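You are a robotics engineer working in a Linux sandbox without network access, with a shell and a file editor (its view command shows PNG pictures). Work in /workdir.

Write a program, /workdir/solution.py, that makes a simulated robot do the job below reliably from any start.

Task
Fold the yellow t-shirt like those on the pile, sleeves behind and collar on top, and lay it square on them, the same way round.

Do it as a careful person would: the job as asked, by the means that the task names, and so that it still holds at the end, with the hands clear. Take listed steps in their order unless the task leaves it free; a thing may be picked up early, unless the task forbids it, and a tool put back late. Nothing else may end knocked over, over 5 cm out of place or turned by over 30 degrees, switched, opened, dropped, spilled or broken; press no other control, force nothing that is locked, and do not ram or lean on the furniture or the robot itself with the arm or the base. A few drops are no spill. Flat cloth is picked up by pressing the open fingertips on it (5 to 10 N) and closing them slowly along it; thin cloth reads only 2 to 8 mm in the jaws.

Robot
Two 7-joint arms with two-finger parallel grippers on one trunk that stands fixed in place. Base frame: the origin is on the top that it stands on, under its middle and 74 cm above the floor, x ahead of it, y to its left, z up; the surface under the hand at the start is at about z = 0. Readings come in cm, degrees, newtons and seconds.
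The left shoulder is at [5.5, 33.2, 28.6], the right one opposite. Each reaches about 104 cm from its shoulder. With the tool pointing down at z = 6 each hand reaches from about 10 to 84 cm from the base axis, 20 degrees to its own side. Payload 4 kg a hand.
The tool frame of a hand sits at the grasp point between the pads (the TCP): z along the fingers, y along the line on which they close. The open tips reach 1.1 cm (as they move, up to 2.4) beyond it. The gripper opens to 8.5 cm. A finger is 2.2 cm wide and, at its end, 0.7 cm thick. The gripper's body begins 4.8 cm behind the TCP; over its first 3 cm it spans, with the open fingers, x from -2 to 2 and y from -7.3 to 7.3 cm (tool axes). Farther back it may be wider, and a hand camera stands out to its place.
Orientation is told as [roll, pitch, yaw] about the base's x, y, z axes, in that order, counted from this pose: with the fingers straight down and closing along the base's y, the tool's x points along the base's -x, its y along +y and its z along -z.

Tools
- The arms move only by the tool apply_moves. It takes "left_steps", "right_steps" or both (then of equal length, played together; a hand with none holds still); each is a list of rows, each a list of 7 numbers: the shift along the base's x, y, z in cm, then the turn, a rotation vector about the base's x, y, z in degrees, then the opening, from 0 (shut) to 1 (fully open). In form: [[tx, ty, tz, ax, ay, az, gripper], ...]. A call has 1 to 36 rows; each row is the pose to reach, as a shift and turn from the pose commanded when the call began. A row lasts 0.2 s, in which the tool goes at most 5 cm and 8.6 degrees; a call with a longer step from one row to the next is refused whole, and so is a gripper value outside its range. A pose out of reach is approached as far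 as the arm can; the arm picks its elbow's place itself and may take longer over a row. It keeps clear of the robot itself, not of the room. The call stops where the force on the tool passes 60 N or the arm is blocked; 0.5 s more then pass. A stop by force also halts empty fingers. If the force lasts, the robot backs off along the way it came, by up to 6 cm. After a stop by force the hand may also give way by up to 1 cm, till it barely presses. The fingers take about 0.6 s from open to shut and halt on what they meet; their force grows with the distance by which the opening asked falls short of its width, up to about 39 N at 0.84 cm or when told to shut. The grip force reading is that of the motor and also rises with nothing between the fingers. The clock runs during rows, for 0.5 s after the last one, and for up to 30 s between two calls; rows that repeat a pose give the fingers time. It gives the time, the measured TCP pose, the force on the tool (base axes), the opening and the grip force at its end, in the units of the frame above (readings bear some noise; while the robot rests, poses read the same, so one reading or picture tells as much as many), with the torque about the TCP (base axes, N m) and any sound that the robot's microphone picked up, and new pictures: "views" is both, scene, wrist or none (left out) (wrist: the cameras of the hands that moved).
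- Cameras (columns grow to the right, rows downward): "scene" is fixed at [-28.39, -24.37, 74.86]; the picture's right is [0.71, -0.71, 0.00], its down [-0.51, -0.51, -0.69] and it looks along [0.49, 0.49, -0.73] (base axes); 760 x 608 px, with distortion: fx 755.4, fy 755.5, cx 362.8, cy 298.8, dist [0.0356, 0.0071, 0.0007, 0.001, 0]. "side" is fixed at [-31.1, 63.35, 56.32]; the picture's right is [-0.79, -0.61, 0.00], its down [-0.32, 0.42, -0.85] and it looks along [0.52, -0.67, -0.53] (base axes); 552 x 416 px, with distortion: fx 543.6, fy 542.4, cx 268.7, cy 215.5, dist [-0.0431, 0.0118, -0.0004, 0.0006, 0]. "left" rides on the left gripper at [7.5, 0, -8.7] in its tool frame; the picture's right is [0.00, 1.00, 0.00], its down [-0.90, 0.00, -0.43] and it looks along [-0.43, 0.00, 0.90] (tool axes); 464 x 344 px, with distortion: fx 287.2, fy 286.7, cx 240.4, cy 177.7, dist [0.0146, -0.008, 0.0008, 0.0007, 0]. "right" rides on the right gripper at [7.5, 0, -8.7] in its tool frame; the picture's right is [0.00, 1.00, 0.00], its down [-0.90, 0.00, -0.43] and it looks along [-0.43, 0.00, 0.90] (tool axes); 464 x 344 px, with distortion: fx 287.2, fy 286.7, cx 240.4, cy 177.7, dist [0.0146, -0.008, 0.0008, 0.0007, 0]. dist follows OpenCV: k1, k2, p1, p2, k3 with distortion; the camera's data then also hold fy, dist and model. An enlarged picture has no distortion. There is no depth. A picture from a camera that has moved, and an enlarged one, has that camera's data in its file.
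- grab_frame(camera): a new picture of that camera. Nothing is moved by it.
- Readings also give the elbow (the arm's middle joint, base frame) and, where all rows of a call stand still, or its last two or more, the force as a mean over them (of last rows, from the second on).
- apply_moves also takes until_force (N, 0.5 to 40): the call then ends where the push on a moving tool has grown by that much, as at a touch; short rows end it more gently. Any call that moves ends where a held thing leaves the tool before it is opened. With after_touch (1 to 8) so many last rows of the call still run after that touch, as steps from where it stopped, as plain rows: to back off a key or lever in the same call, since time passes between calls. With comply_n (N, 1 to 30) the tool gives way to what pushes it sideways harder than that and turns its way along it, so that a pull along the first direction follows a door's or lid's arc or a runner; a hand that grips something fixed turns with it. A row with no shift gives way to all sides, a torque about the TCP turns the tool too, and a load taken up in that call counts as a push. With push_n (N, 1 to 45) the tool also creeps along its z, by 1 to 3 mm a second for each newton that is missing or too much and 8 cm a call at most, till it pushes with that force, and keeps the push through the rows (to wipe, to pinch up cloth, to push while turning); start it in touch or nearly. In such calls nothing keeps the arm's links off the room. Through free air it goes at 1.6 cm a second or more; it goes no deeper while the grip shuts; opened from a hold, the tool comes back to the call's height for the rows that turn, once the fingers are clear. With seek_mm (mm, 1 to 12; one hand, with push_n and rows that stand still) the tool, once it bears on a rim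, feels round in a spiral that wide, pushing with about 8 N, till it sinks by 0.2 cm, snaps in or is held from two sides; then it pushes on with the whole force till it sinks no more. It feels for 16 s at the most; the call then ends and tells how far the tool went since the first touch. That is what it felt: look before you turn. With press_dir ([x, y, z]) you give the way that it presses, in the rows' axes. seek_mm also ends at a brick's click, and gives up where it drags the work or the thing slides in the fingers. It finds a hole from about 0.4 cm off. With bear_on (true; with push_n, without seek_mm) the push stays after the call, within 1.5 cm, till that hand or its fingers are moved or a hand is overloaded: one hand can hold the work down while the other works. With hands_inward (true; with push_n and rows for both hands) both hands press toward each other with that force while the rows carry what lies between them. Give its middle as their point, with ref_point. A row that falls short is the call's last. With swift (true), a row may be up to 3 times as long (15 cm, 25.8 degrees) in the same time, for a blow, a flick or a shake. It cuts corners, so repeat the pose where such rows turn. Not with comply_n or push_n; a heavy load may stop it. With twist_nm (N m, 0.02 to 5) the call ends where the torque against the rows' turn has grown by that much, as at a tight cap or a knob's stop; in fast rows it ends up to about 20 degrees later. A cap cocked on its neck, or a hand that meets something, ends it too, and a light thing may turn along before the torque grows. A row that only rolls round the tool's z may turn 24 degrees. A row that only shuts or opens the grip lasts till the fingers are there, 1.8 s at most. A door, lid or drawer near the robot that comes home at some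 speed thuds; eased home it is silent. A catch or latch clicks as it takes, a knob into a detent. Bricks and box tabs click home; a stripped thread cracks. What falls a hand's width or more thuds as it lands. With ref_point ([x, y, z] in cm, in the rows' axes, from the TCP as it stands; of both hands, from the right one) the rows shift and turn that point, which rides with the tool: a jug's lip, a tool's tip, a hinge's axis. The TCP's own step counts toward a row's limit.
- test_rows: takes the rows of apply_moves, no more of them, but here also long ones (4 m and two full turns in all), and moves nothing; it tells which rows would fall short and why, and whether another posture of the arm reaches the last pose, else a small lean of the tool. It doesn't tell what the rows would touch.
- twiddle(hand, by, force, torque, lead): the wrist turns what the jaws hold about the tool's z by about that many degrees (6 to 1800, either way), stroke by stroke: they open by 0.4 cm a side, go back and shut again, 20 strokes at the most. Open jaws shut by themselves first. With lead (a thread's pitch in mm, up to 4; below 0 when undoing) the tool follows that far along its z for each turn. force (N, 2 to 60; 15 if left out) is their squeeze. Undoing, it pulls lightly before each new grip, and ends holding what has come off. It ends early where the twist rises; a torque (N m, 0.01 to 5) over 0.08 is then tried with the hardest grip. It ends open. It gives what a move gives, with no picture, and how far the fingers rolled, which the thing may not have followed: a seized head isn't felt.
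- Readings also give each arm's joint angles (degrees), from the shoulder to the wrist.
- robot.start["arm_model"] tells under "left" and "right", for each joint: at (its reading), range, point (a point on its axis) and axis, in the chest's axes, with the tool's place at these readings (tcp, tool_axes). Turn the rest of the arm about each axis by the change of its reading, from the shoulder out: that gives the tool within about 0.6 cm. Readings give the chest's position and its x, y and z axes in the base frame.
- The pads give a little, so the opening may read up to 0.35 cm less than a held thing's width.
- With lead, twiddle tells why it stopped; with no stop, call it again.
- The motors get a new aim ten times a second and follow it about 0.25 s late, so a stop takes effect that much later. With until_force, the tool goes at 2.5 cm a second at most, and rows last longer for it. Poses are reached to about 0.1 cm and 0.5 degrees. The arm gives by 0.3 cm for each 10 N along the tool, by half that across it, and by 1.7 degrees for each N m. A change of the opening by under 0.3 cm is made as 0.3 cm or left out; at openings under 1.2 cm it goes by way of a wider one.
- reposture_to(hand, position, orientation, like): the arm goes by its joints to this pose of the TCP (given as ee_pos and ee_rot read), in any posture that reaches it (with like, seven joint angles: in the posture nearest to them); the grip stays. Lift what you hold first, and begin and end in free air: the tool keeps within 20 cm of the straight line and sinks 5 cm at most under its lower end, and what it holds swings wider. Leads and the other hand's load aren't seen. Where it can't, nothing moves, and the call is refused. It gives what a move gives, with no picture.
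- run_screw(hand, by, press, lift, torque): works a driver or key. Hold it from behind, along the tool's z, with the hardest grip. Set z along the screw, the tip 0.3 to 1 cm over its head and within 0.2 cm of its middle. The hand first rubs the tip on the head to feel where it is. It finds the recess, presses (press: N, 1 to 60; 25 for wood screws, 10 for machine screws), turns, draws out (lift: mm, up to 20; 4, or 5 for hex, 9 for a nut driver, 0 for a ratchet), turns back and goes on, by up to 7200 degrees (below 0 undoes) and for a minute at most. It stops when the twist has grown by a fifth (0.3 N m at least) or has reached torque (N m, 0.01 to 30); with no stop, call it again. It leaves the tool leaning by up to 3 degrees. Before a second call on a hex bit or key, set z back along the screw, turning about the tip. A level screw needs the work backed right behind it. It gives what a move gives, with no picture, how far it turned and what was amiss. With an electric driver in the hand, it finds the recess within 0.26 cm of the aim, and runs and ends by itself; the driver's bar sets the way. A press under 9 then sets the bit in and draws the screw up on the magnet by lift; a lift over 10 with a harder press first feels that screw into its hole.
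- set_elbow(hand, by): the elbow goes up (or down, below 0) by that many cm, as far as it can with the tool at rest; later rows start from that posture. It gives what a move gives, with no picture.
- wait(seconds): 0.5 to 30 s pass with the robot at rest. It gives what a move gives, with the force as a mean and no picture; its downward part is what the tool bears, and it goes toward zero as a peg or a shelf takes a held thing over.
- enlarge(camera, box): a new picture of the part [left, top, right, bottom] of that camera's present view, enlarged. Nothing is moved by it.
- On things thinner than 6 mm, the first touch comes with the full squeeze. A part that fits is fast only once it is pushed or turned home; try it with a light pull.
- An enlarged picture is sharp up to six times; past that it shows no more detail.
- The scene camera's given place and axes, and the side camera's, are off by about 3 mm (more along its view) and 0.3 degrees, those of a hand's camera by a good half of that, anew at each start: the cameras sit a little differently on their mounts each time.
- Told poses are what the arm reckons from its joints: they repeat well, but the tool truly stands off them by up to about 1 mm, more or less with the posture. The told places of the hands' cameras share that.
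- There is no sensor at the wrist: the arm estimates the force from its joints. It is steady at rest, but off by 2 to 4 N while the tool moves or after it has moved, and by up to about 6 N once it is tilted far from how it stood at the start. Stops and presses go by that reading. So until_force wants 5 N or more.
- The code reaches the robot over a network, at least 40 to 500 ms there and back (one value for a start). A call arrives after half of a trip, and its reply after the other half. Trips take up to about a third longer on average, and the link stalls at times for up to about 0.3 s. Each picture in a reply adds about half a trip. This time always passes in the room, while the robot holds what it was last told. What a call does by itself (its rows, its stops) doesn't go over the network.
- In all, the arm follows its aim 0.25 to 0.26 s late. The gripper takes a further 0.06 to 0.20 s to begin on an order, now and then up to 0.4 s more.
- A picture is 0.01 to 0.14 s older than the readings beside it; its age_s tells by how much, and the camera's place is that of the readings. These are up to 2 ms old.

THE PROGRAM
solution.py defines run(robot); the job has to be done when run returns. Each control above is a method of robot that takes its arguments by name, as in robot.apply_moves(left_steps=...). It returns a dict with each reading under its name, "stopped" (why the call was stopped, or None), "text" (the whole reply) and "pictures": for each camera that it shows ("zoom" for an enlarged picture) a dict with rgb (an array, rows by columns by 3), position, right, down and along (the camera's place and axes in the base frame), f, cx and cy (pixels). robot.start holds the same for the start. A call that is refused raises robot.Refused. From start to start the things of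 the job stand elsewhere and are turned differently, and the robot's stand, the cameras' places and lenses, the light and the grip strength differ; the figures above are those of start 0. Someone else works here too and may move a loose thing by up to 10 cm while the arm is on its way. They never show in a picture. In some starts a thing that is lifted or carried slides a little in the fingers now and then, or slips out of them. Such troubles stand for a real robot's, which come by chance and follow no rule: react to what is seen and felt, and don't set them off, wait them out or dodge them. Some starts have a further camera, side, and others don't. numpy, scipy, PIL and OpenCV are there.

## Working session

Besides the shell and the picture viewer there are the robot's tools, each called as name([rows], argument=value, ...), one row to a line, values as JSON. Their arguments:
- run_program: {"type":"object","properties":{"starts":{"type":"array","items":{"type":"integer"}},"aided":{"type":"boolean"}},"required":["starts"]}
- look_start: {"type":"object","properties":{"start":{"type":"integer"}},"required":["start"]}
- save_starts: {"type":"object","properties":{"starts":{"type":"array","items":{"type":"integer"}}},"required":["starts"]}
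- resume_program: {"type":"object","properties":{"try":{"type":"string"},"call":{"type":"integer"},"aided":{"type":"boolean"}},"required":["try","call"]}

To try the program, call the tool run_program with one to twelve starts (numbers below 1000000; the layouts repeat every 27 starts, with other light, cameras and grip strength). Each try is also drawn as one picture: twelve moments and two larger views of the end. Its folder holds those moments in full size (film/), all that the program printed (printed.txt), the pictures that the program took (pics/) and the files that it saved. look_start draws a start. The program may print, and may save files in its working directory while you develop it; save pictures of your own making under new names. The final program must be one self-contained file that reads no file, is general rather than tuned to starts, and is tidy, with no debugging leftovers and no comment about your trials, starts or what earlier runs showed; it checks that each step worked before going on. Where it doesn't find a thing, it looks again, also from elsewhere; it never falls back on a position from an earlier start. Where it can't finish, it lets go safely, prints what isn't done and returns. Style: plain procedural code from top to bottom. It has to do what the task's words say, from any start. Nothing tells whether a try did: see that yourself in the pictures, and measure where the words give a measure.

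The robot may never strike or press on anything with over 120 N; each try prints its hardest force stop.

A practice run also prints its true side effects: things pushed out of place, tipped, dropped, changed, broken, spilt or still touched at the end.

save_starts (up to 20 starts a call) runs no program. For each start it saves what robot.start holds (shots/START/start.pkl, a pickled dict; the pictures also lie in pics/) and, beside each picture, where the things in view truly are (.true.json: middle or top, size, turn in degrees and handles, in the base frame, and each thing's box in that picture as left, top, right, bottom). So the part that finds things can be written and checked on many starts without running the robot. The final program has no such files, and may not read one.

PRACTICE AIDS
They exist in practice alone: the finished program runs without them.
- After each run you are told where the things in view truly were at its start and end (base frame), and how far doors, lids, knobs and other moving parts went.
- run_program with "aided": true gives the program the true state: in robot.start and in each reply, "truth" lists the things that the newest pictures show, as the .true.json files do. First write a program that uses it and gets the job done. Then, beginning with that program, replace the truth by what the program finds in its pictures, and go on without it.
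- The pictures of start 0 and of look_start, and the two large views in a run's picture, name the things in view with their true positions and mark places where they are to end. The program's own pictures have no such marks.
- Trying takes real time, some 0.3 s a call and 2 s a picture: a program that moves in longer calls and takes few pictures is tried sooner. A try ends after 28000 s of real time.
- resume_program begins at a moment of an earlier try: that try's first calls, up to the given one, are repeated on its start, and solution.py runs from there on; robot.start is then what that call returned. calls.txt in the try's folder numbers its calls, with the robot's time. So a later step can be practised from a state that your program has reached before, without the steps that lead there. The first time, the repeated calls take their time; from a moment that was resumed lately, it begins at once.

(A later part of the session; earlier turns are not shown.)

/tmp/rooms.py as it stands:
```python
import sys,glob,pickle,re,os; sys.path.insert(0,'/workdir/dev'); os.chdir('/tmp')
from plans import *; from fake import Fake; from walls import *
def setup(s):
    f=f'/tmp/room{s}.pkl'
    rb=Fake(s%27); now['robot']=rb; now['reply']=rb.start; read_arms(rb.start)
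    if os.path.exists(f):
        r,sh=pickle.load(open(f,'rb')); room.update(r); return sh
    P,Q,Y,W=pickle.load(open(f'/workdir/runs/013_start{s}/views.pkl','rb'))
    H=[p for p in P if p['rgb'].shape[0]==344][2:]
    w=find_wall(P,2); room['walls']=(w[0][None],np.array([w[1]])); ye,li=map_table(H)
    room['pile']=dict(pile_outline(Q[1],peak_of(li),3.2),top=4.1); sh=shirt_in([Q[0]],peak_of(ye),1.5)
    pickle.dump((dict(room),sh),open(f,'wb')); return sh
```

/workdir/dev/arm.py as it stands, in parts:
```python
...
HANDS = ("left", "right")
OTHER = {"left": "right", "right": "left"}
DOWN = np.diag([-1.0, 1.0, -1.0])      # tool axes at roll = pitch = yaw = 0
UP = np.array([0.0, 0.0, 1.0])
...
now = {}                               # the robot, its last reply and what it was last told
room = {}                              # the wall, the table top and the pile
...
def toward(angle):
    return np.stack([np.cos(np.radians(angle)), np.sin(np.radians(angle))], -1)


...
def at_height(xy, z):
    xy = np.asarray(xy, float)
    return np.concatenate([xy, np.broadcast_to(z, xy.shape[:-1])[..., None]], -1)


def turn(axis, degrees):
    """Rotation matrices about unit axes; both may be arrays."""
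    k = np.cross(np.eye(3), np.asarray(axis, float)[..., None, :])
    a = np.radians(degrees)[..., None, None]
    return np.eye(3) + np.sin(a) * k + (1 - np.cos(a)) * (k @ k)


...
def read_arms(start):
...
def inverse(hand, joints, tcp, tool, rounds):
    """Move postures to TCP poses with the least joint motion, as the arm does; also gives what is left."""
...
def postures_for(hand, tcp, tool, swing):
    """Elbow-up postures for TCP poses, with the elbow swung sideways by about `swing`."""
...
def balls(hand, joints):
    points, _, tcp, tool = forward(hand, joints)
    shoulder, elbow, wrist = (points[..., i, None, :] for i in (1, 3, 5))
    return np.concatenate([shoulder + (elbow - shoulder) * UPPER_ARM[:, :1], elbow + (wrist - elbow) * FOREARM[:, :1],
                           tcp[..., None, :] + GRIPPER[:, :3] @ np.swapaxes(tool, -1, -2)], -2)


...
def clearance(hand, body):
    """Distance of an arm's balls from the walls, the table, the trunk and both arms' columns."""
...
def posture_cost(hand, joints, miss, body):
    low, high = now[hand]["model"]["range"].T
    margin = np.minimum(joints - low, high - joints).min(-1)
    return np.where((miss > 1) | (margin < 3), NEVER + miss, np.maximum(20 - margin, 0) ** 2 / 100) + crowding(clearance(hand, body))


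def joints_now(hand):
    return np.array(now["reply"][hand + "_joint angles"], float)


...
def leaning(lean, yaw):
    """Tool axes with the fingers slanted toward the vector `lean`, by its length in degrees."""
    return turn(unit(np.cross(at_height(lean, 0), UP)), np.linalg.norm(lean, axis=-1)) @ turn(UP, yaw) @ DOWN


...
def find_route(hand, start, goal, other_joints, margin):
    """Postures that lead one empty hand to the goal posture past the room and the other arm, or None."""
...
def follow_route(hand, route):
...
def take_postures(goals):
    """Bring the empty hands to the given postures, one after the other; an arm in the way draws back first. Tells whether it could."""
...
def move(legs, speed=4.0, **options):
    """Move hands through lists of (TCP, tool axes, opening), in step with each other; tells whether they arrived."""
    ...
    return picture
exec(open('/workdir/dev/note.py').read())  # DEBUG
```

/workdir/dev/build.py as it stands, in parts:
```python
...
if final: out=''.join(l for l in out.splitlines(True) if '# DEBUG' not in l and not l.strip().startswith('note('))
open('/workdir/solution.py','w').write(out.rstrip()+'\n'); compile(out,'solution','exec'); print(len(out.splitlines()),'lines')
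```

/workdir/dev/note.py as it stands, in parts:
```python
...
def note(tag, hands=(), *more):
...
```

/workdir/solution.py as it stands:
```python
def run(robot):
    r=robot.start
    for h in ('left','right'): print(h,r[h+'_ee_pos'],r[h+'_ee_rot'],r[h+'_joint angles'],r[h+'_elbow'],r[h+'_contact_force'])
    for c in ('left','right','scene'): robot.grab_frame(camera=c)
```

View /workdir/dev/v.png

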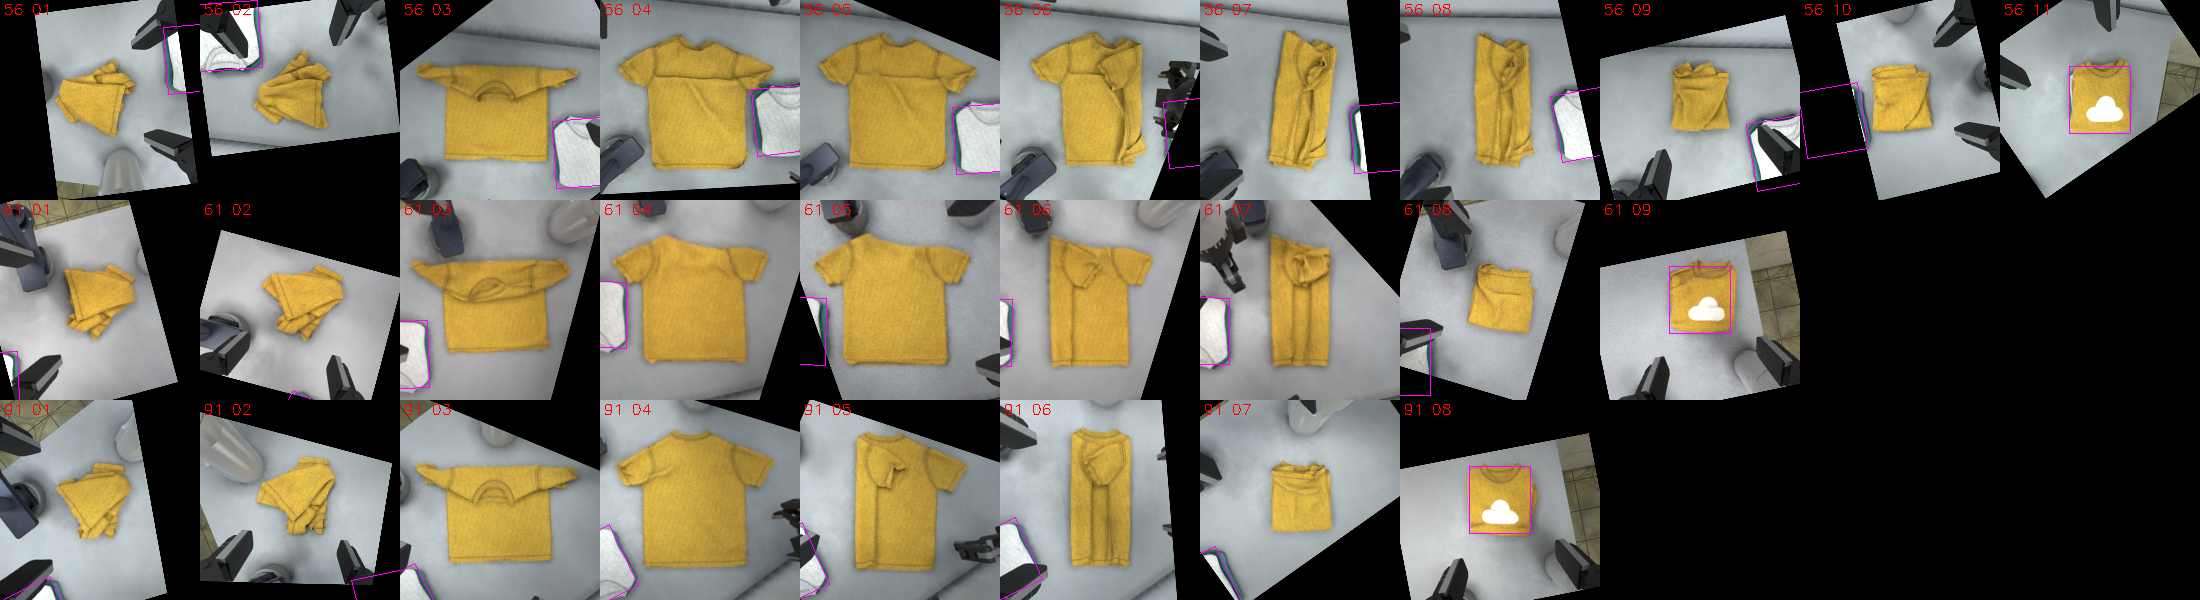

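```bash
cd /workdir && head -c 1500 runs/014_start54/calls.txt; echo; ls runs/014_start54; grep -h "hop" runs/014_*/log.txt | wc -l; cat dev/kin.py dev/common.py dev/walls.py; nproc; free -g
```

```text
1 3.2 s reposture_to
2 5.4 s reposture_to
3 9.0 s reposture_to
4 15.0 s reposture_to
5 15.4 s grab_frame
6 27.8 s reposture_to
7 31.3 s reposture_to
8 31.6 s grab_frame
9 34.4 s reposture_to
10 36.7 s reposture_to
11 46.2 s reposture_to
12 48.7 s reposture_to
13 49.0 s grab_frame
14 51.6 s reposture_to
15 53.8 s reposture_to
16 57.8 s reposture_to
17 59.8 s reposture_to
18 60.2 s grab_frame
19 63.3 s reposture_to
20 66.0 s reposture_to
21 66.3 s grab_frame
22 69.8 s reposture_to
23 71.8 s reposture_to
24 73.8 s reposture_to
25 76.6 s reposture_to
26 80.2 s reposture_to
27 83.0 s reposture_to
28 86.9 s reposture_to
29 89.6 s reposture_to
30 91.7 s reposture_to
31 94.0 s reposture_to
32 97.0 s reposture_to
33 100.1 s reposture_to
34 101.8 s reposture_to
35 103.3 s apply_moves
36 105.5 s apply_moves
37 107.5 s apply_moves
38 140.2 s reposture_to
39 144.1 s reposture_to
40 147.5 s reposture_to
41 153.8 s reposture_to
42 154.1 s grab_frame
43 157.2 s reposture_to
44 158.8 s reposture_to
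45 160.6 s reposture_to
46 162.5 s reposture_to
47 165.9 s reposture_to
48 169.5 s reposture_to
49 172.7 s reposture_to
50 177.2 s reposture_to
51 177.6 s grab_frame
52 179.6 s apply_moves
53 185.4 s apply_moves
54 190.8 s apply_moves
55 193.7 s apply_moves
56 196.1 s apply_moves
57 198.5 s apply_moves
58 202.3 s reposture_to
59 205.5 s reposture_to
60 209.5 s reposture_to
61 212.5 s reposture_to
62 214.9 s reposture_to
63 217.4 s reposture_to
64 222.1 s reposture_to
65 224.0 s reposture_to

calls.txt
film
film.png
log.txt
pics
printed.txt
solution.py
state01.pkl
597
import numpy as np
from scipy.spatial.transform import Rotation as Rot
R0=np.diag([-1.,1,-1])
SIGN={'left':np.array([-1,1,1,1,1,1,1.]),'right':np.array([1,1,-1,1,-1,1,-1.])}
BASE={'left':np.array([6,33,28.58]),'right':np.array([6,-33,28.58])}
LO=np.array([-175,-126,-175,2,-175,-117,-175.]); HI=np.array([175,126,175,145,175,117,175.])
def rz(a): c,s=np.cos(a),np.sin(a); return np.array([[c,-s,0],[s,c,0],[0,0,1]])
def ry(a): c,s=np.cos(a),np.sin(a); return np.array([[c,0,s],[0,1,0],[-s,0,c]])
def fk(h,q):
    a=np.radians(np.array(q)*SIGN[h]); m=1 if h=='left' else -1
    off=[[0,0,0],[0,0,0],[0,1.17*m,21.04],[0,-0.63*m,21.04],[0,-0.65*m,20.84],[0,0,10.59],[0,0,16.74]]
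    p=BASE[h].copy(); R=np.eye(3); P=[];A=[]
    for i in range(7):
        p=p+R@np.array(off[i]); P.append(p); A.append(R[:,2] if i%2==0 else R[:,1])
        R=R@(rz(a[i]) if i%2==0 else ry(a[i]))
    p=p+R@np.array([0,0,14.21])
    return p,R@np.diag([-1.,-1,1]),np.array(P),np.array(A)*SIGN[h][:,None]
def jac(h,q):
    p,R,P,A=fk(h,q)
    return p,R,np.vstack([np.cross(A,p-P).T,A.T])
def ik(h,q,p1,R1,it=30):
    q=np.array(q,float)
    for _ in range(it):
        p,R,J=jac(h,q)
        e=np.r_[p1-p,30*Rot.from_matrix(R1@R.T).as_rotvec()]
        if np.linalg.norm(e)<0.01: break
        J=J*np.array([1,1,1,30,30,30])[:,None]
        dq=np.degrees(J.T@np.linalg.solve(J@J.T+4*np.eye(6),e))
        dq*=min(1,15/np.abs(dq).max())
        q=np.clip(q+dq,LO,HI)
    return q,np.linalg.norm(e)
def toolR(yaw=0,lean=0,toward=0):
    """fingers lean by `lean` so that they point toward heading `toward`"""
    t=np.radians(toward)
    return Rot.from_rotvec(np.radians(lean)*np.array([np.sin(t),-np.cos(t),0])).as_matrix()@rz(np.radians(yaw))@R0
import pickle, json, glob, numpy as np, cv2
def load(i): return pickle.load(open(f'/workdir/shots/{i}/start.pkl','rb'))
def truth(i):
    T={}
    for f in glob.glob(f'/workdir/shots/{i}/pics/*.true.json'):
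        for t in json.load(open(f))['things']: T[t['name']]=t
    return T
def project(p, P):
    P=np.asarray(P,float); d=P-np.asarray(p['position'])
    z=d@np.asarray(p['along']); x=d@np.asarray(p['right'])/z; y=d@np.asarray(p['down'])/z
    k=p.get('dist')
    if k is not None:
        k1,k2,p1,p2,k3=k; r2=x*x+y*y; f=1+k1*r2+k2*r2*r2+k3*r2**3
        x,y=x*f+2*p1*x*y+p2*(r2+2*x*x), y*f+p1*(r2+2*y*y)+2*p2*x*y
        z=np.where(r2>2,-1,z)
    return np.stack([p['f']*x+p['cx'],p.get('fy',p['f'])*y+p['cy']],-1), z
def ortho(p,x0,x1,y0,y1,res=0.25,z=0):
    xs=np.arange(x1,x0,-res); ys=np.arange(y1,y0,-res)
    X,Y=np.meshgrid(xs,ys,indexing='ij')
    uv,d=project(p,np.stack([X,Y,np.full_like(X,z)],-1))
    uv[d<=0]=-10
    return cv2.remap(p['rgb'],uv[...,0].astype(np.float32),uv[...,1].astype(np.float32),cv2.INTER_LINEAR)
def loadpic(path):
    p=json.load(open(path.replace('.png','.json')))
    p['rgb']=cv2.imread(path)[...,::-1].copy()
    for k in ('position','right','down','along'): p[k]=np.array(p[k])
    return p
WALL={**{i:(45,44) for i in (0,1,3,8,14,16,17,21,24,2,4,6,9,11,12,13,15,20,26)},**{i:(0,59) for i in(5,7,10,19,25)},18:(180,50),22:(180,39.5),23:(180,53)}
PILE={18:(-21,28),22:(-21,28),23:(-21,28)}
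2
               total        used        free      shared  buff/cache   available
Mem:               3           0           3           0           0           3
Swap:              0           0           0
```

```bash
cd /workdir && grep -h "hop" runs/014_*/log.txt | python -c "
import sys,re,numpy as np
L=[l for l in sys.stdin]
D=[]
for l in L:
    m=re.search(r'hop \[(.*?)\] (\d+)',l); d=np.array([float(x) for x in m.group(1).split()]); D.append((np.abs(d).max(),int(m.group(2))))
D=np.array(D)
for a,b in ((0,2),(2,5),(5,10),(10,25),(25,60),(60,999)): k=(D[:,0]>=a)&(D[:,0]<b); print(a,b,k.sum(), D[k,1].mean().round() if k.any() else '')
"; grep -h "hop" runs/014_*/log.txt | grep -v "\[[-0-2\. ]*\] " | head -50; grep -h REFUSED runs/014_*/log.txt | wc -l; cat /tmp/c1.py /tmp/c2.py
```

```text
0 2 243 51.0
2 5 259 56.0
5 10 69 57.0
10 25 14 54.0
25 60 7 52.0
60 999 5 53.0
[18s t=18.5] hop [-3.  0. -3. -0.  0.  0. -0.] 39 
[37s t=33.8] hop [ 2. -0.  3.  0. -1. -0.  0.] 55 
[44s t=39.7] hop [-2.  0. -4. -0.  1. -0. -1.] 87 
[63s t=56.9] hop [-4. -0. -5. -0.  0. -0. -0.] 56 
[0s t=3.6] hop [-4.  0. -5. -0.  2.  0. -2.] 49 
[11s t=13.7] hop [ 2.  0.  3. -0. -1.  0.  0.] 108 
[31s t=32.0] hop [-2.  0. -3. -0.  1. -0. -1.] 87 
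[61s t=57.3] hop [-6. -0. -6. -0.  0. -0. -0.] 124 
[71s t=64.5] hop [-2.  0. -3.  0.  1. -0. -1.] 9 
[75s t=67.1] hop [-3.  0. -3. -0.  1. -0. -1.] 21 
[77s t=69.8] hop [-4.  0. -3. -0. -1.  0.  0.] 41 
[81s t=73.3] hop [-31.  10.   6.  -0. -56.  12.  35.] 30 
[89s t=80.9] hop [-4.  0. -4. -0.  3.  0. -3.] 69 
[688s t=128.4] hop [ 3. -0.  4.  0. -1. -0.  1.] 61 
[693s t=132.3] hop [ 5. -0.  6.  0. -1. -1.  1.] 61 
[698s t=137.0] hop [ 2.  0.  3.  0. -2. -0.  1.] 56 
[703s t=140.7] hop [ 2. -0.  3.  0. -0. -1.  1.] 58 
[706s t=143.9] hop [-3.  0. -4. -0.  1.  0. -2.] 58 
[915s t=178.7] hop [-3. -0. -1. -0. -3.  1.  3.] 61 
[922s t=186.3] hop [  53.   30.  -17.   -0. -109.  -96.  130.] 46 
[932s t=194.3] hop [-2. -0.  0.  0. -3. -1.  2.] 61 
[940s t=201.5] hop [-3. -2. -6. -0.  4. -3. -2.] 50 
[943s t=204.6] hop [-2.  0. -4. -0.  2. -0. -2.] 50 
[945s t=206.9] hop [-1.  1.  1.  6. -4. -0.  2.] 30 STOP stopped (left hand): the force on the tool passed its limit at 60 N (the readings are from after the stop); the commande
[30s t=31.3] hop [-2.  0. -3.  0.  1. -0. -1.] 55 
[49s t=46.2] hop [-4.  0. -5. -0.  1. -0. -1.] 170 
[63s t=57.8] hop [-5.  1. -6. -0.  1. -0. -1.] 58 
[72s t=63.3] hop [ 3. -0.  2.  0.  1. -0. -1.] 26 
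[75s t=66.0] hop [-3.  0. -4. -0.  1.  0. -1.] 32 
[86s t=73.8] hop [-3. -0. -1. -0. -1.  0.  1.] 23 
[89s t=76.6] hop [-5.  0. -6. -0.  2.  0. -2.] 38 
[92s t=80.2] hop [-4.  0. -4. -0.  0. -0. -1.] 58 
[103s t=86.9] hop [-15.   0. -16.  -0.   1.  -0.  -1.] 68 
[107s t=89.6] hop [-3. -0. -2.  0. -1. -1.  1.] 36 
[109s t=91.7] hop [-6.  0. -6. -0. -0.  0.  0.] 28 
[118s t=100.1] hop [-3.  0. -3.  0.  0. -0. -0.] 45 
[709s t=147.5] hop [-6.  0. -4. -0. -1. -0.  2.] 49 
[715s t=153.8] hop [-3. -0. -4.  0.  1.  0. -1.] 105 
[722s t=157.2] hop [-4.  0. -4.  0.  0. -0. -1.] 24 
[724s t=158.8] hop [-5.  1. -6. -0.  1.  0. -2.] 19 
[725s t=160.6] hop [-4.  0. -4. -0.  1.  0. -1.] 18 
[727s t=162.5] hop [-4.  0. -5.  0.  3. -0. -4.] 24 
[733s t=165.9] hop [-5. -1. -3.  0. -2. -1.  3.] 45 
[736s t=169.5] hop [-6. -0. -3. -0. -2.  0.  3.] 52 
[739s t=172.7] hop [-9.  0. -8.  0. -1. -1.  1.] 41 
[969s t=202.3] hop [ 1. -1.  3.  0. -2. -1.  1.] 51 
[977s t=209.5] hop [ 2. -0.  3.  0. -0. -0.  0.] 64 
[995s t=224.0] hop [ -7. -10. -13.  19.  -6.  24.  20.] 31 STOP stopped (right hand): the arm was blocked (hand on something outside); the commanded pose is now the measured one
[0s t=3.5] hop [-4.  0. -6. -0.  2. -0. -2.] 45 
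[12s t=15.6] hop [ 4. -0.  5.  0. -1. -0.  1.] 108 
10
from rooms import *
import time
for s in map(int,sys.argv[1:]):
    setup(s); t=time.time(); chart_reach(); t1=time.time()
    try: fr=choose_frame()
    except Trouble: fr=None
    D=sorted(now['dbg'],key=lambda x:x[1]); P,G,sq=now['guess']
    print(s,s%27,'t %.0f %.0f'%(t1-t,time.time()-t1),len(P),'feasible',sum(d[1]<NEVER for d in D),[(d[0].tolist(),round(d[1]),round(sq(d[0])),[i for i,e in enumerate(now['dbg']) if e is d][0]) for d in D[:3]],flush=True)
    if fr:
        print('    ',[round(plan_grips(g)[0],1) for g in usual_steps(fr)])
        pickle.dump(fr,open(f'/tmp/frame{s}.pkl','wb'))
from rooms import *
ims=[]
T=np.array([(0,14),(21,14),(23,21),(30,23),(36,12),(38.5,5),(38.5,-5),(36,-12),(30,-23),(23,-21),(21,-14),(0,-14)],float)
for s in (27,29,39,45,49,50):
    sh=setup(s); g=np.arange(75,-75,-0.375); pl=np.stack(np.meshgrid(g,g,indexing='ij'),-1)
    im=np.zeros(pl.shape[:2]+(3,),np.uint8); im[free_around(pl)>0]=120; im[off_pile(pl)<0]=255
    px=lambda p:((75-np.asarray(p))[...,::-1]/0.375).astype(np.int32)
    cv2.polylines(im,[px(sh['outline'])],True,(255,220,0)); p=room['pile']; cv2.arrowedLine(im,px(p['middle']).tolist(),px(p['middle']+9*p['way']).tolist(),(255,0,0))
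    if os.path.exists(f'/tmp/frame{s}.pkl'):
        fr=pickle.load(open(f'/tmp/frame{s}.pkl','rb')); cv2.polylines(im,[px(spot(fr,T[:,0],T[:,1]))],True,(0,255,0))
    cv2.putText(im,f'{s} ({s%27})',(3,14),0,0.5,(255,0,0),1); ims.append(im)
cv2.imwrite('/workdir/dev/v.png',np.vstack([np.hstack(ims[k:k+3]) for k in (0,3)])[...,::-1])
```

```bash
cd /workdir && python /tmp/c2.py
```

```text
Traceback (most recent call last):
  File "/tmp/c2.py", line 10, in <module>
    fr=pickle.load(open(f'/tmp/frame{s}.pkl','rb')); cv2.polylines(im,[px(spot(fr,T[:,0],T[:,1]))],True,(0,255,0))
                                                                          ~~~~^^^^^^^^^^^^^^^^^^
  File "/workdir/dev/see.py", line 225, in spot
    origin, way = frame
    ^^^^^^^^^^^
ValueError: too many values to unpack (expected 2)
```

View /workdir/dev/v.png

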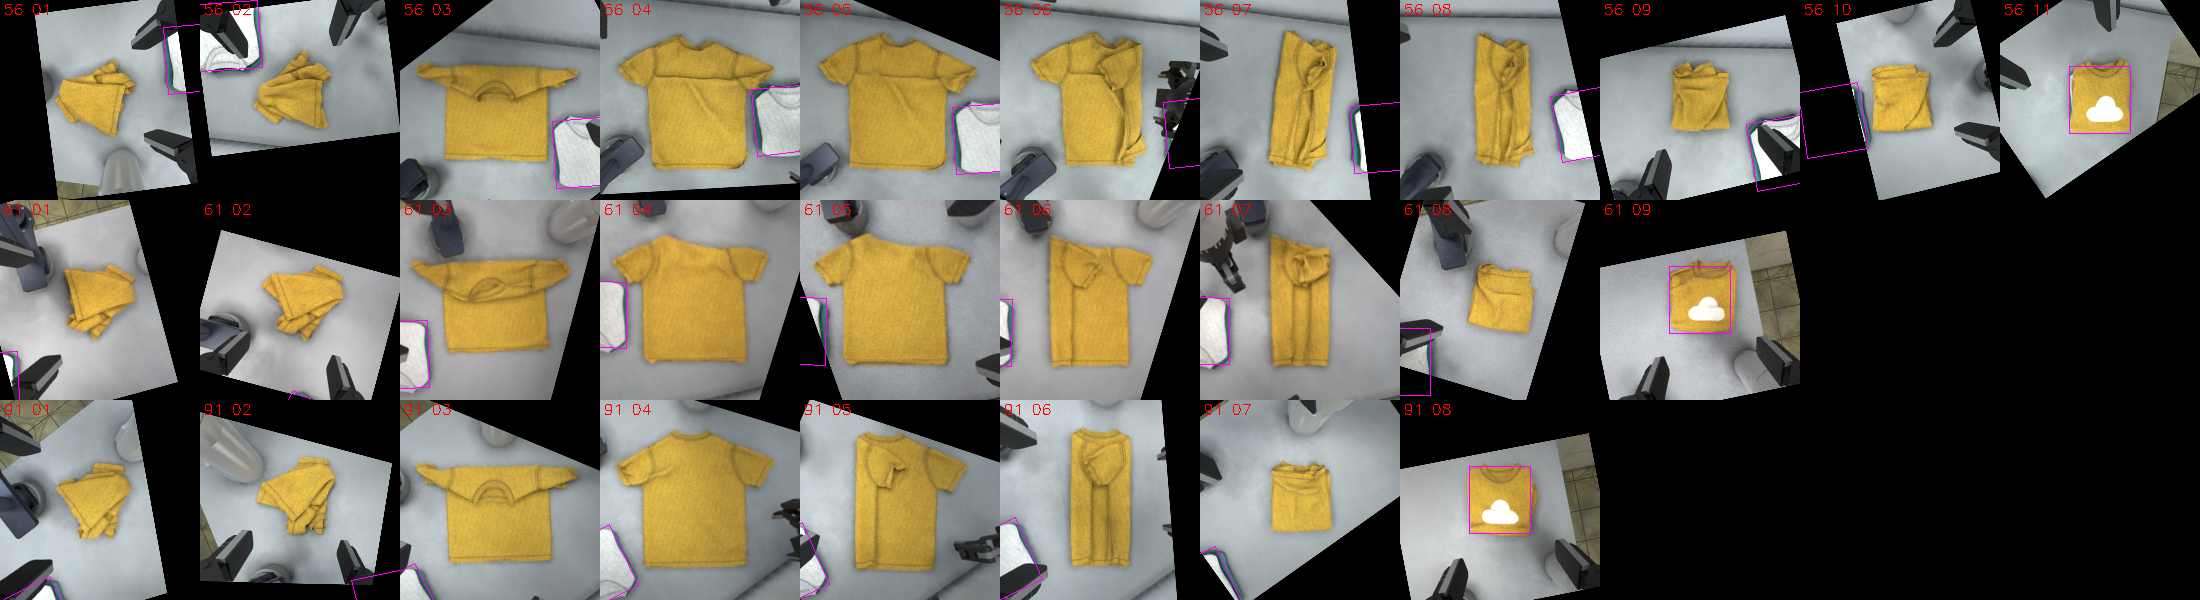

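```bash
cd /workdir && sed -i "s/fr=pickle.load(open(f'\/tmp\/frame{s}.pkl','rb')); cv2/fr=pickle.load(open(f'\/tmp\/frame{s}.pkl','rb'))[0]; cv2/" /tmp/c2.py && python /tmp/c2.py; ls runs/013_start27; python - <<'E'
import pickle,glob
for d in sorted(glob.glob('/workdir/runs/01[3-7]_start*')):
    import os
    print(d.split('/')[-1], int(d.split('start')[-1])%27, len(glob.glob(d+'/state*.pkl')), os.path.exists(d+'/views.pkl'))
E
```

```text
calls.txt
film
film.png
log.txt
pics
printed.txt
solution.py
views.pkl
013_start27 0 0 True
013_start28 1 0 True
013_start29 2 0 True
013_start30 3 0 True
013_start31 4 0 True
013_start34 7 0 True
013_start39 12 0 True
013_start45 18 0 True
013_start47 20 0 True
013_start49 22 0 True
013_start50 23 0 True
013_start52 25 0 True
014_start103 22 0 False
014_start104 23 1 False
014_start54 0 1 False
014_start56 2 11 False
014_start60 6 3 False
014_start61 7 9 False
014_start66 12 2 False
014_start72 18 5 False
014_start82 1 0 False
014_start85 4 8 False
014_start90 9 3 False
014_start91 10 8 False
015_start82 1 0 False
016_start66 12 0 False
017_start104 23 0 False
```

View /workdir/dev/v.png

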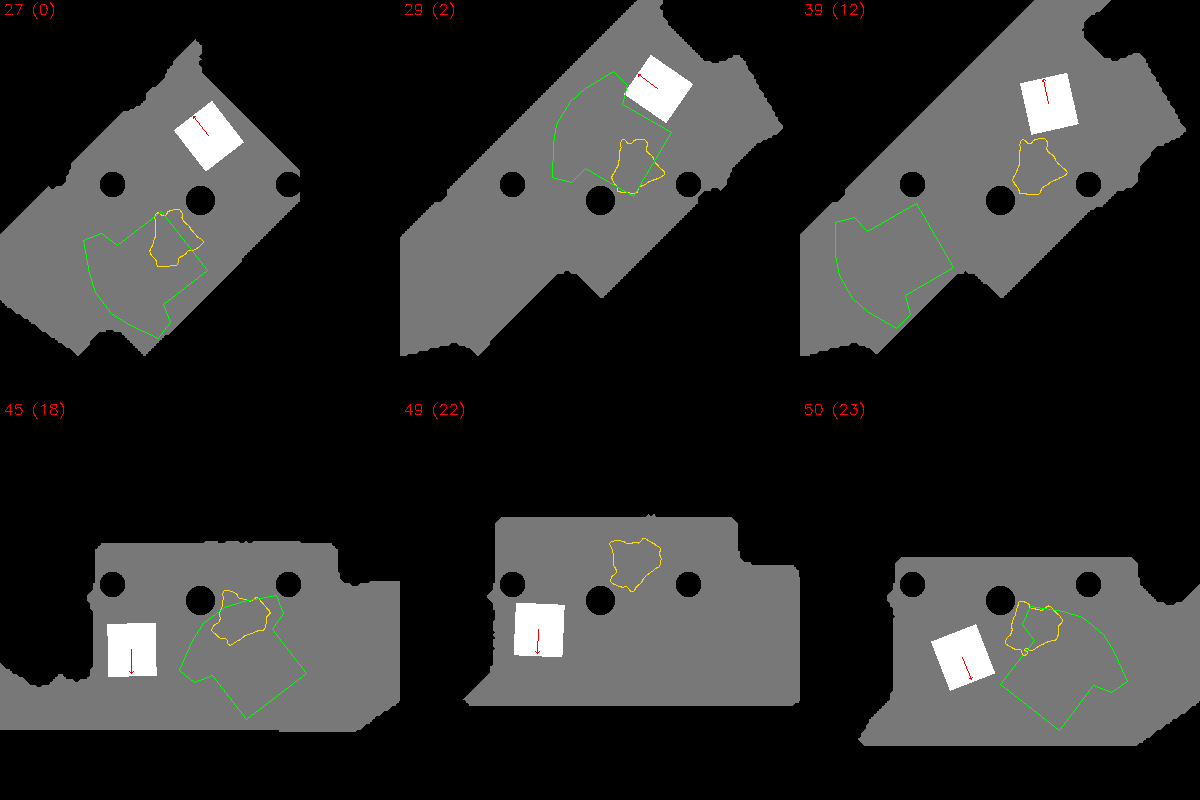

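```bash
cd /workdir && grep -B3 -h "SHORT" runs/014_*/log.txt | cut -c1-420 | head -70; grep -l test_rows runs/*/calls.txt | head; ls runs | head -30
```

```text
[852s t=166.3] move False 
     left [-6.68, -8.3, 11.11] [-6.0, -18.1, -0.1] F [-0.9, -0.1, 0.9] open 0.2 [143, 36, 33, 106, 0, 45, 67]
     right [-26.72, -46.84, 9.81] [-1.8, -14.1, -75.1] F [0.3, 1.1, -0.9] open 0.4 [157, 34, -46, 122, 19, 32, -109]
     SHORT ["left hand out of reach, approached as far as the arm can: row 26 (row 26: the arm would meet the robot's body; short by 2.1 cm and 3.0 degrees)"]
--
[877s t=190.8] move False 
     right [-11.52, 8.58, 13.39] [5.6, 1.6, -43.5] F [28.7, 10.0, 11.6] open 0.23 [76, 82, -108, 103, 83, 108, -44]
     left [-20.88, 18.21, 14.59] [3.5, 2.5, -89.3] F [-27.6, -12.0, -12.5] open 0.23 [145, 17, -7, 121, 2, 46, 116]
     SHORT ["right hand out of reach, approached as far as the arm can: row 5 (row 5: the arm would meet the robot's body; short by 3.3 cm and 3.0 degrees)"]
--
[908s t=193.7] move False STOP stopped in row 2 (right hand): the arm was blocked (hand on the other arm); the commanded pose is now the measured one
     right [-17.04, 8.51, 12.87] [-7.2, 9.8, -55.1] F [38.1, -17.0, 11.8] open 0.23 [76, 89, -115, 104, 87, 102, -55]
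     left [-21.68, 18.72, 14.92] [7.0, 0.0, -91.9] F [-21.9, 12.9, -12.0] open 0.23 [149, 18, -8, 119, 7, 50, 110]
     SHORT ["right hand out of reach, approached as far as the arm can: row 1 (row 1: the arm would meet the robot's body; short by 3.2 cm and 0.0 degrees)"]
--
[936s t=196.1] move False STOP stopped in row 6 (left hand): the arm was blocked (hand on the other arm); the commanded pose is now the measured one
     right [-22.75, 13.93, 9.07] [0.3, 9.9, -59.8] F [1.6, 1.4, -0.7] open 0.23 [86, 88, -105, 92, 96, 100, -57]
     left [-27.77, 25.69, 10.97] [8.6, 8.8, -92.4] F [0.6, -0.8, 0.7] open 0.23 [154, 30, -12, 111, 0, 50, 108]
     SHORT ["right hand out of reach, approached as far as the arm can: row 6 (row 6: the arm would meet the robot's body; short by 2.1 cm and 2.0 degrees)"]
--
     own [[2.2, -14.6, 0.2], [-3.3, -8.1, 0.2], [-10.5, -5.2, 0.8], [-5.2, -25.7, 0.1]] neck [-16.9, -9.9, 1.6] open 0.23 top 5.0
[795s t=177.3] move False 
     left [-12.85, -12.82, 2.75] [0.0, -10.6, -14.7] F [1.3, 2.2, 5.8] open 6.88 [92, 57, -46, 93, 57, 62, 33]
     SHORT ["left hand out of reach, approached as far as the arm can: row 5 (row 5: the arm would meet the robot's body; short by 0.5 cm and 4.0 degrees)"]
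--
     own [[-8.3, -6.5, 0.2], [-13.1, 1.8, 0.3], [-19.9, 6.3, 0.2], [-19.9, -14.1, 0.1]] neck [-27.4, 3.5, 1.5] open 0.23 top 4.7
[869s t=183.8] move False 
     left [-19.13, -3.08, 11.08] [0.2, -19.8, -14.9] F [1.1, 1.3, -1.3] open 8.52 [99, 81, -98, 94, 81, 117, 1]
     SHORT ["left hand out of reach, approached as far as the arm can: row 7 (row 7: the arm would meet the robot's body; short by 1.2 cm and 0.0 degrees)"]
runs/004_start5/calls.txt
runs/009_start0/calls.txt
003_start22
004_start5
005_start32
005_start5
005_start59
006_start113
006_start140
006_start167
006_start194
006_start32
006_start5
006_start59
006_start86
007_start113
007_start140
007_start167
007_start194
007_start221
007_start248
007_start275
007_start302
007_start32
007_start5
007_start59
007_start86
008_start113
008_start140
008_start167
008_start194
008_start221
```

```bash
cd /workdir && head -c 1500 runs/004_start5/printed.txt; echo ......; head -c 2500 runs/009_start0/printed.txt; echo; sed -n '/=== lay/,$p' runs/014_start54/log.txt | cut -c1-250 | head -40
```

```text
/workdir/runs/004_start5 True 2
[{'name': 'yellow t-shirt', 'centre': [13.5, 16.2, 2.3], 'corners': [[3.4, 10.0, 0.4], [19.0, 6.2, 2.3], [24.7, 13.5, 1.3], [9.5, 27.6, 0.5]], 'top_z': 6.0, 'own_corners': [[4.6, 14.3, 0.2], [11.5, 8.3, 1.5], [18.9, 7.3, 1.1], [10.0, 26.3, 0.1]], 'lies_open': 0.24, 'neck': [24.2, 12.7, 1.4]}, {'name': 'folded white t-shirt', 'centre': [29.8, -20.4, 3.0], 'size': [18.0, 19.9, 2.0], 'yaw': -63.0, 'tilt': 0, 'foot_top_z': [2.0, 4.1]}, {'name': 'folded teal t-shirt', 'centre': [29.9, -19.5, 1.0], 'size': [18.0, 19.9, 2.0], 'yaw': -66.0, 'tilt': 0, 'foot_top_z': [-0.2, 2.2]}]
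[3s real, t=2.4] look stopped=None
     left [40.64, 55.45, 28.61] [0.0, 0.0, 0.0] F [0.1, 0.0, 0.0] open 8.53 0.1 [-11.8, 16.3, 28.2, 92.8, -7.9, 72.8, -138.6]
     right [21.95, 10.02, 24.96] [-0.2, 15.1, 60.1] F [0.2, 0.9, 0.1] open 8.53 0.0 [59.2, 35.4, -16.6, 71.2, 6.1, 89.4, 165.2]
     {'name': 'yellow t-shirt', 'centre': [13.5, 16.2, 2.3], 'corners': [[3.4, 10.0, 0.4], [19.0, 6.2, 2.3], [24.7, 13.5, 1.3], [9.5, 27.6, 0.5]], 'top_z': 6.0, 'own_corners': [[4.6, 14.3, 0.2], [11.5, 8.3, 1.5], [18.9, 7.3, 1.1], [10.0, 26.3, 0.1]], 'lies_open': 0.24, 'neck': [24.2, 12.7, 1.4]}
2.00 times; it has an f, cx and cy of its own
{'position': array([19.46,  5.76, 35.36]), 'right': array([-0.8654,  0.5011, -0.0019]), 'down': array([0.4926, 0.8514, 0.1801]), 'along': array([ 0.0919,  0.1548, -0.9836]), 'f': 575.7, 'cx': 248.8, 'cy': 185.4, 'age_s': 0.114, 'rgb': (348, 464, 3)}
[6s real......

[718s t=153.8] === lay 
[718s t=153.8] cuff score 0.63 
[718s t=153.8] plan 10.0 {'right': ([-4.0, 9.0, 0.1], [0.14, -0.11, -0.98], 150), 'left': ([-24.8, 14.8, 0.1], [0.0, 0.0, -1.0], 0)} 
[722s t=157.2] hop [-4.  0. -4.  0.  0. -0. -1.] 24 
[724s t=158.8] hop [-5.  1. -6. -0.  1.  0. -2.] 19 
[725s t=160.6] hop [-4.  0. -4. -0.  1.  0. -1.] 18 
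[727s t=162.5] hop [-4.  0. -5.  0.  3. -0. -4.] 24 
[733s t=165.9] hop [-5. -1. -3.  0. -2. -1.  3.] 45 
[736s t=169.5] hop [-6. -0. -3. -0. -2.  0.  3.] 52 
[739s t=172.7] hop [-9.  0. -8.  0. -1. -1.  1.] 41 
[745s t=177.2] hop [-0.  0. -0. -0.  0.  0. -0.] 71 
[746s t=177.2] moved? 0.0 0.08000000000000002 224.12000000000003 
[755s t=179.6] move True 
     right [-4.3, 9.21, 2.59] [0.2, -10.0, -38.4] F [1.8, -0.3, 3.7] open 3.16 [95, 47, -20, 99, 27, 48, 11]
     left [-24.78, 14.75, 2.62] [0.4, 0.1, -86.7] F [1.6, -1.1, 7.0] open 3.2 [147, 36, -3, 123, 5, 22, 112]
     own [[-19.4, 3.3, 0.2], [-10.5, 4.0, 1.9], [-4.1, 8.7, 0.1], [-23.9, 15.8, 0.1]] neck [-4.3, 15.9, 1.4] open 0.24 top 5.8
[816s t=185.4] move True 
     right [-4.26, 9.23, 2.66] [0.0, -10.3, -38.3] F [0.9, -0.8, 2.6] open 0.23 [95, 47, -20, 99, 27, 48, 12]
     left [-24.73, 14.72, 2.68] [0.5, 0.0, -86.7] F [2.3, -0.8, 6.3] open 0.23 [147, 36, -3, 123, 5, 22, 112]
     own [[-19.6, 3.2, 0.2], [-10.8, 4.3, 1.9], [-4.1, 9.1, 0.9], [-24.8, 15.6, 0.0]] neck [-4.7, 16.2, 1.7] open 0.23 top 5.8
[877s t=190.8] move False 
     right [-11.52, 8.58, 13.39] [5.6, 1.6, -43.5] F [28.7, 10.0, 11.6] open 0.23 [76, 82, -108, 103, 83, 108, -44]
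     left [-20.88, 18.21, 14.59] [3.5, 2.5, -89.3] F [-27.6, -12.0, -12.5] open 0.23 [145, 17, -7, 121, 2, 46, 116]
     SHORT ["right hand out of reach, approached as far as the arm can: row 5 (row 5: the arm would meet the robot's body; short by 3.3 cm and 3.0 degrees)"]
     own [[-20.8, 2.7, 0.2], [-14.2, 6.2, 0.5], [-11.6, 8.8, 11.7], [-20.8, 19.2, 11.6]] neck [-6.7, 13.1, 0.4] open 0.19 top 14.6
[908s t=193.7] move False STOP stopped in row 2 (right hand): the arm was blocked (hand on the other arm); the commanded pose is now the measured one
     right [-17.04, 8.51, 12.87] [-7.2, 9.8, -55.1] F [38.1, -17.0, 11.8] open 0.23 [76, 89, -115, 104, 87, 102, -55]
     left [-21.68, 18.72, 14.92] [7.0, 0.0, -91.9] F [-21.9, 12.9, -12.0] open 0.23 [149, 18, -8, 119, 7, 50, 110]
     SHORT ["right hand out of reach, approached as far as the arm can: row 1 (row 1: the arm would meet the robot's body; short by 3.2 cm and 0.0 degrees)"]
     own [[-21.9, 2.6, 0.2], [-15.9, 7.5, 0.2], [-17.5, 8.8, 11.2], [-21.4, 19.6, 11.8]] neck [-10.5, 11.2, 0.2] open 0.18 top 14.2
[936s t=196.1] move False STOP stopped in row 6 (left hand): the arm was blocked (hand on the other arm); the commanded pose is now the measured one
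     right [-22.75, 13.93, 9.07] [0.3, 9.9, -59.8] F [1.6, 1.4, -0.7] open 0.23 [86, 88, -105, 92, 96, 100, -57]
     left [-27.77, 25.69, 10.97] [8.6, 8.8, -92.4] F [0.6, -0.8, 0.7] open 0.23 [154, 30, -12, 111, 0, 50, 108]
     SHORT ["right hand out of reach, approached as far as the arm can: row 6 (row 6: the arm would meet the robot's body; short by 2.1 cm and 2.0 degrees)"]
     own [[-24.9, 4.9, 0.2], [-17.1, 11.3, 0.2], [-23.0, 14.4, 7.4], [-27.4, 27.1, 8.1]] neck [-12.3, 16.0, 0.2] open 0.24 top 10.6
[958s t=198.5] move True 
     right [-22.75, 13.85, 15.67] [1.6, 9.7, -58.8] F [2.6, -0.2, -0.6] open 8.52 [87, 77, -102, 88, 86, 98, -55]
     left [-27.8, 25.69, 17.66] [8.4, 8.5, -92.7] F [-0.3, -0.5, -1.2] open 8.52 [153, 23, -13, 106, 0, 62, 108]
     own [[-25.0, 5.0, 0.2], [-17.1, 11.3, 0.2], [-24.6, 13.6, 6.3], [-29.5, 30.8, 0.2]] neck [-12.3, 16.0, 0.2] open 0.28 top 9.2
[958s t=198.5] carried True 
```

```bash
cd /workdir && cat > /tmp/probe_tail.py <<'E'

def run(robot):
    import pickle
    now.update(robot=robot, reply=robot.start); read_arms(robot.start)
    room["walls"] = (toward(np.array([0.0])), np.array([57.0]))
    seed = int(os.getcwd().split('start')[-1]); rnd = np.random.default_rng(seed); hand = HANDS[seed % 2]; other = OTHER[hand]; sg = 1 if hand == 'left' else -1
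    park, _ = postures_for(other, np.array([[20., -sg * 70, 30]]), (turn(UP, -sg * 70 + 180.0) @ DOWN)[None], np.zeros(1))
    take_postures({other: park[0]})
    data = []; first = True
    while len(data) < 14 and now['reply']['t'] < 330:
        z = rnd.choice([12, 14, 20, 30]); a = at_height(rnd.uniform([-35, -30], [30, 30]), z); b = at_height(rnd.uniform([-30, -30], [20, 30]), z + rnd.uniform(0, 8))
        if not 10 < np.linalg.norm(a - b) < 36: continue
        tool = leaning(rnd.uniform(0, 25) * toward(rnd.uniform(0, 360)), rnd.uniform(0, 360))
        q, miss = postures_for(hand, a, tool, np.array(rnd.choice([0., 0, -50, 50])))
        body = balls(hand, q)
        if posture_cost(hand, q, miss, body) > 0.5 or body[:, 2].max() > 75: continue
        P = np.linspace(a, b, int(np.linalg.norm(a - b) / 2) + 1); Q = [q]
        for p in P[1:]: Q.append(inverse(hand, Q[-1], p, tool, 4)[0])
        C = clearance(hand, balls(hand, np.array(Q)))
        if C.min() > -3 or C[:3].min() < 3: continue
        P = P[:np.argmax(C < -3) + 1]
        r = find_route(hand, joints_now(hand), q, joints_now(other), 4)
        if r is None or len(r) > 2 or any(balls(hand, x)[:, 2].max() > 80 for x in r): continue
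        try: follow_route(hand, r)
        except robot.Refused as e: print('refused', e); continue
        t = robot.test_rows(**{hand + '_steps': [[*(p - P[0]), 0, 0, 0, 1] for p in P[1:]]})
        if first: print({k: v for k, v in t.items() if k != 'pictures'}); first = False
        rec = dict(hand=hand, P=P, tool=tool, q0=q, test=t['text'], steps=[(joints_now(hand), '')])
        for p in P[1:]:
            move({hand: [(p, tool, 1)]}, 4); rec['steps'].append((joints_now(hand), ' '.join(l for l in now['reply']['text'].split('\n') if 'short' in l or 'stopped' in l)))
            if rec['steps'][-1][1] or np.abs(rec['steps'][-1][0] - rec['steps'][-2][0]).max() > 25: break
        move({hand: [(P[0], tool, 1)]}, 4)
        data.append(rec); pickle.dump(data, open('probe.pkl', 'wb'))
E
python - <<'E'
t=open('/workdir/dev/arm.py').read().replace("exec(open('/workdir/dev/note.py').read())  # DEBUG\n",open('/workdir/dev/note.py').read())
open('/workdir/solution.py','w').write(t+open('/tmp/probe_tail.py').read())
E
python -c "compile(open('/workdir/solution.py').read(),'s','exec')"
```

```text
(no output)
```

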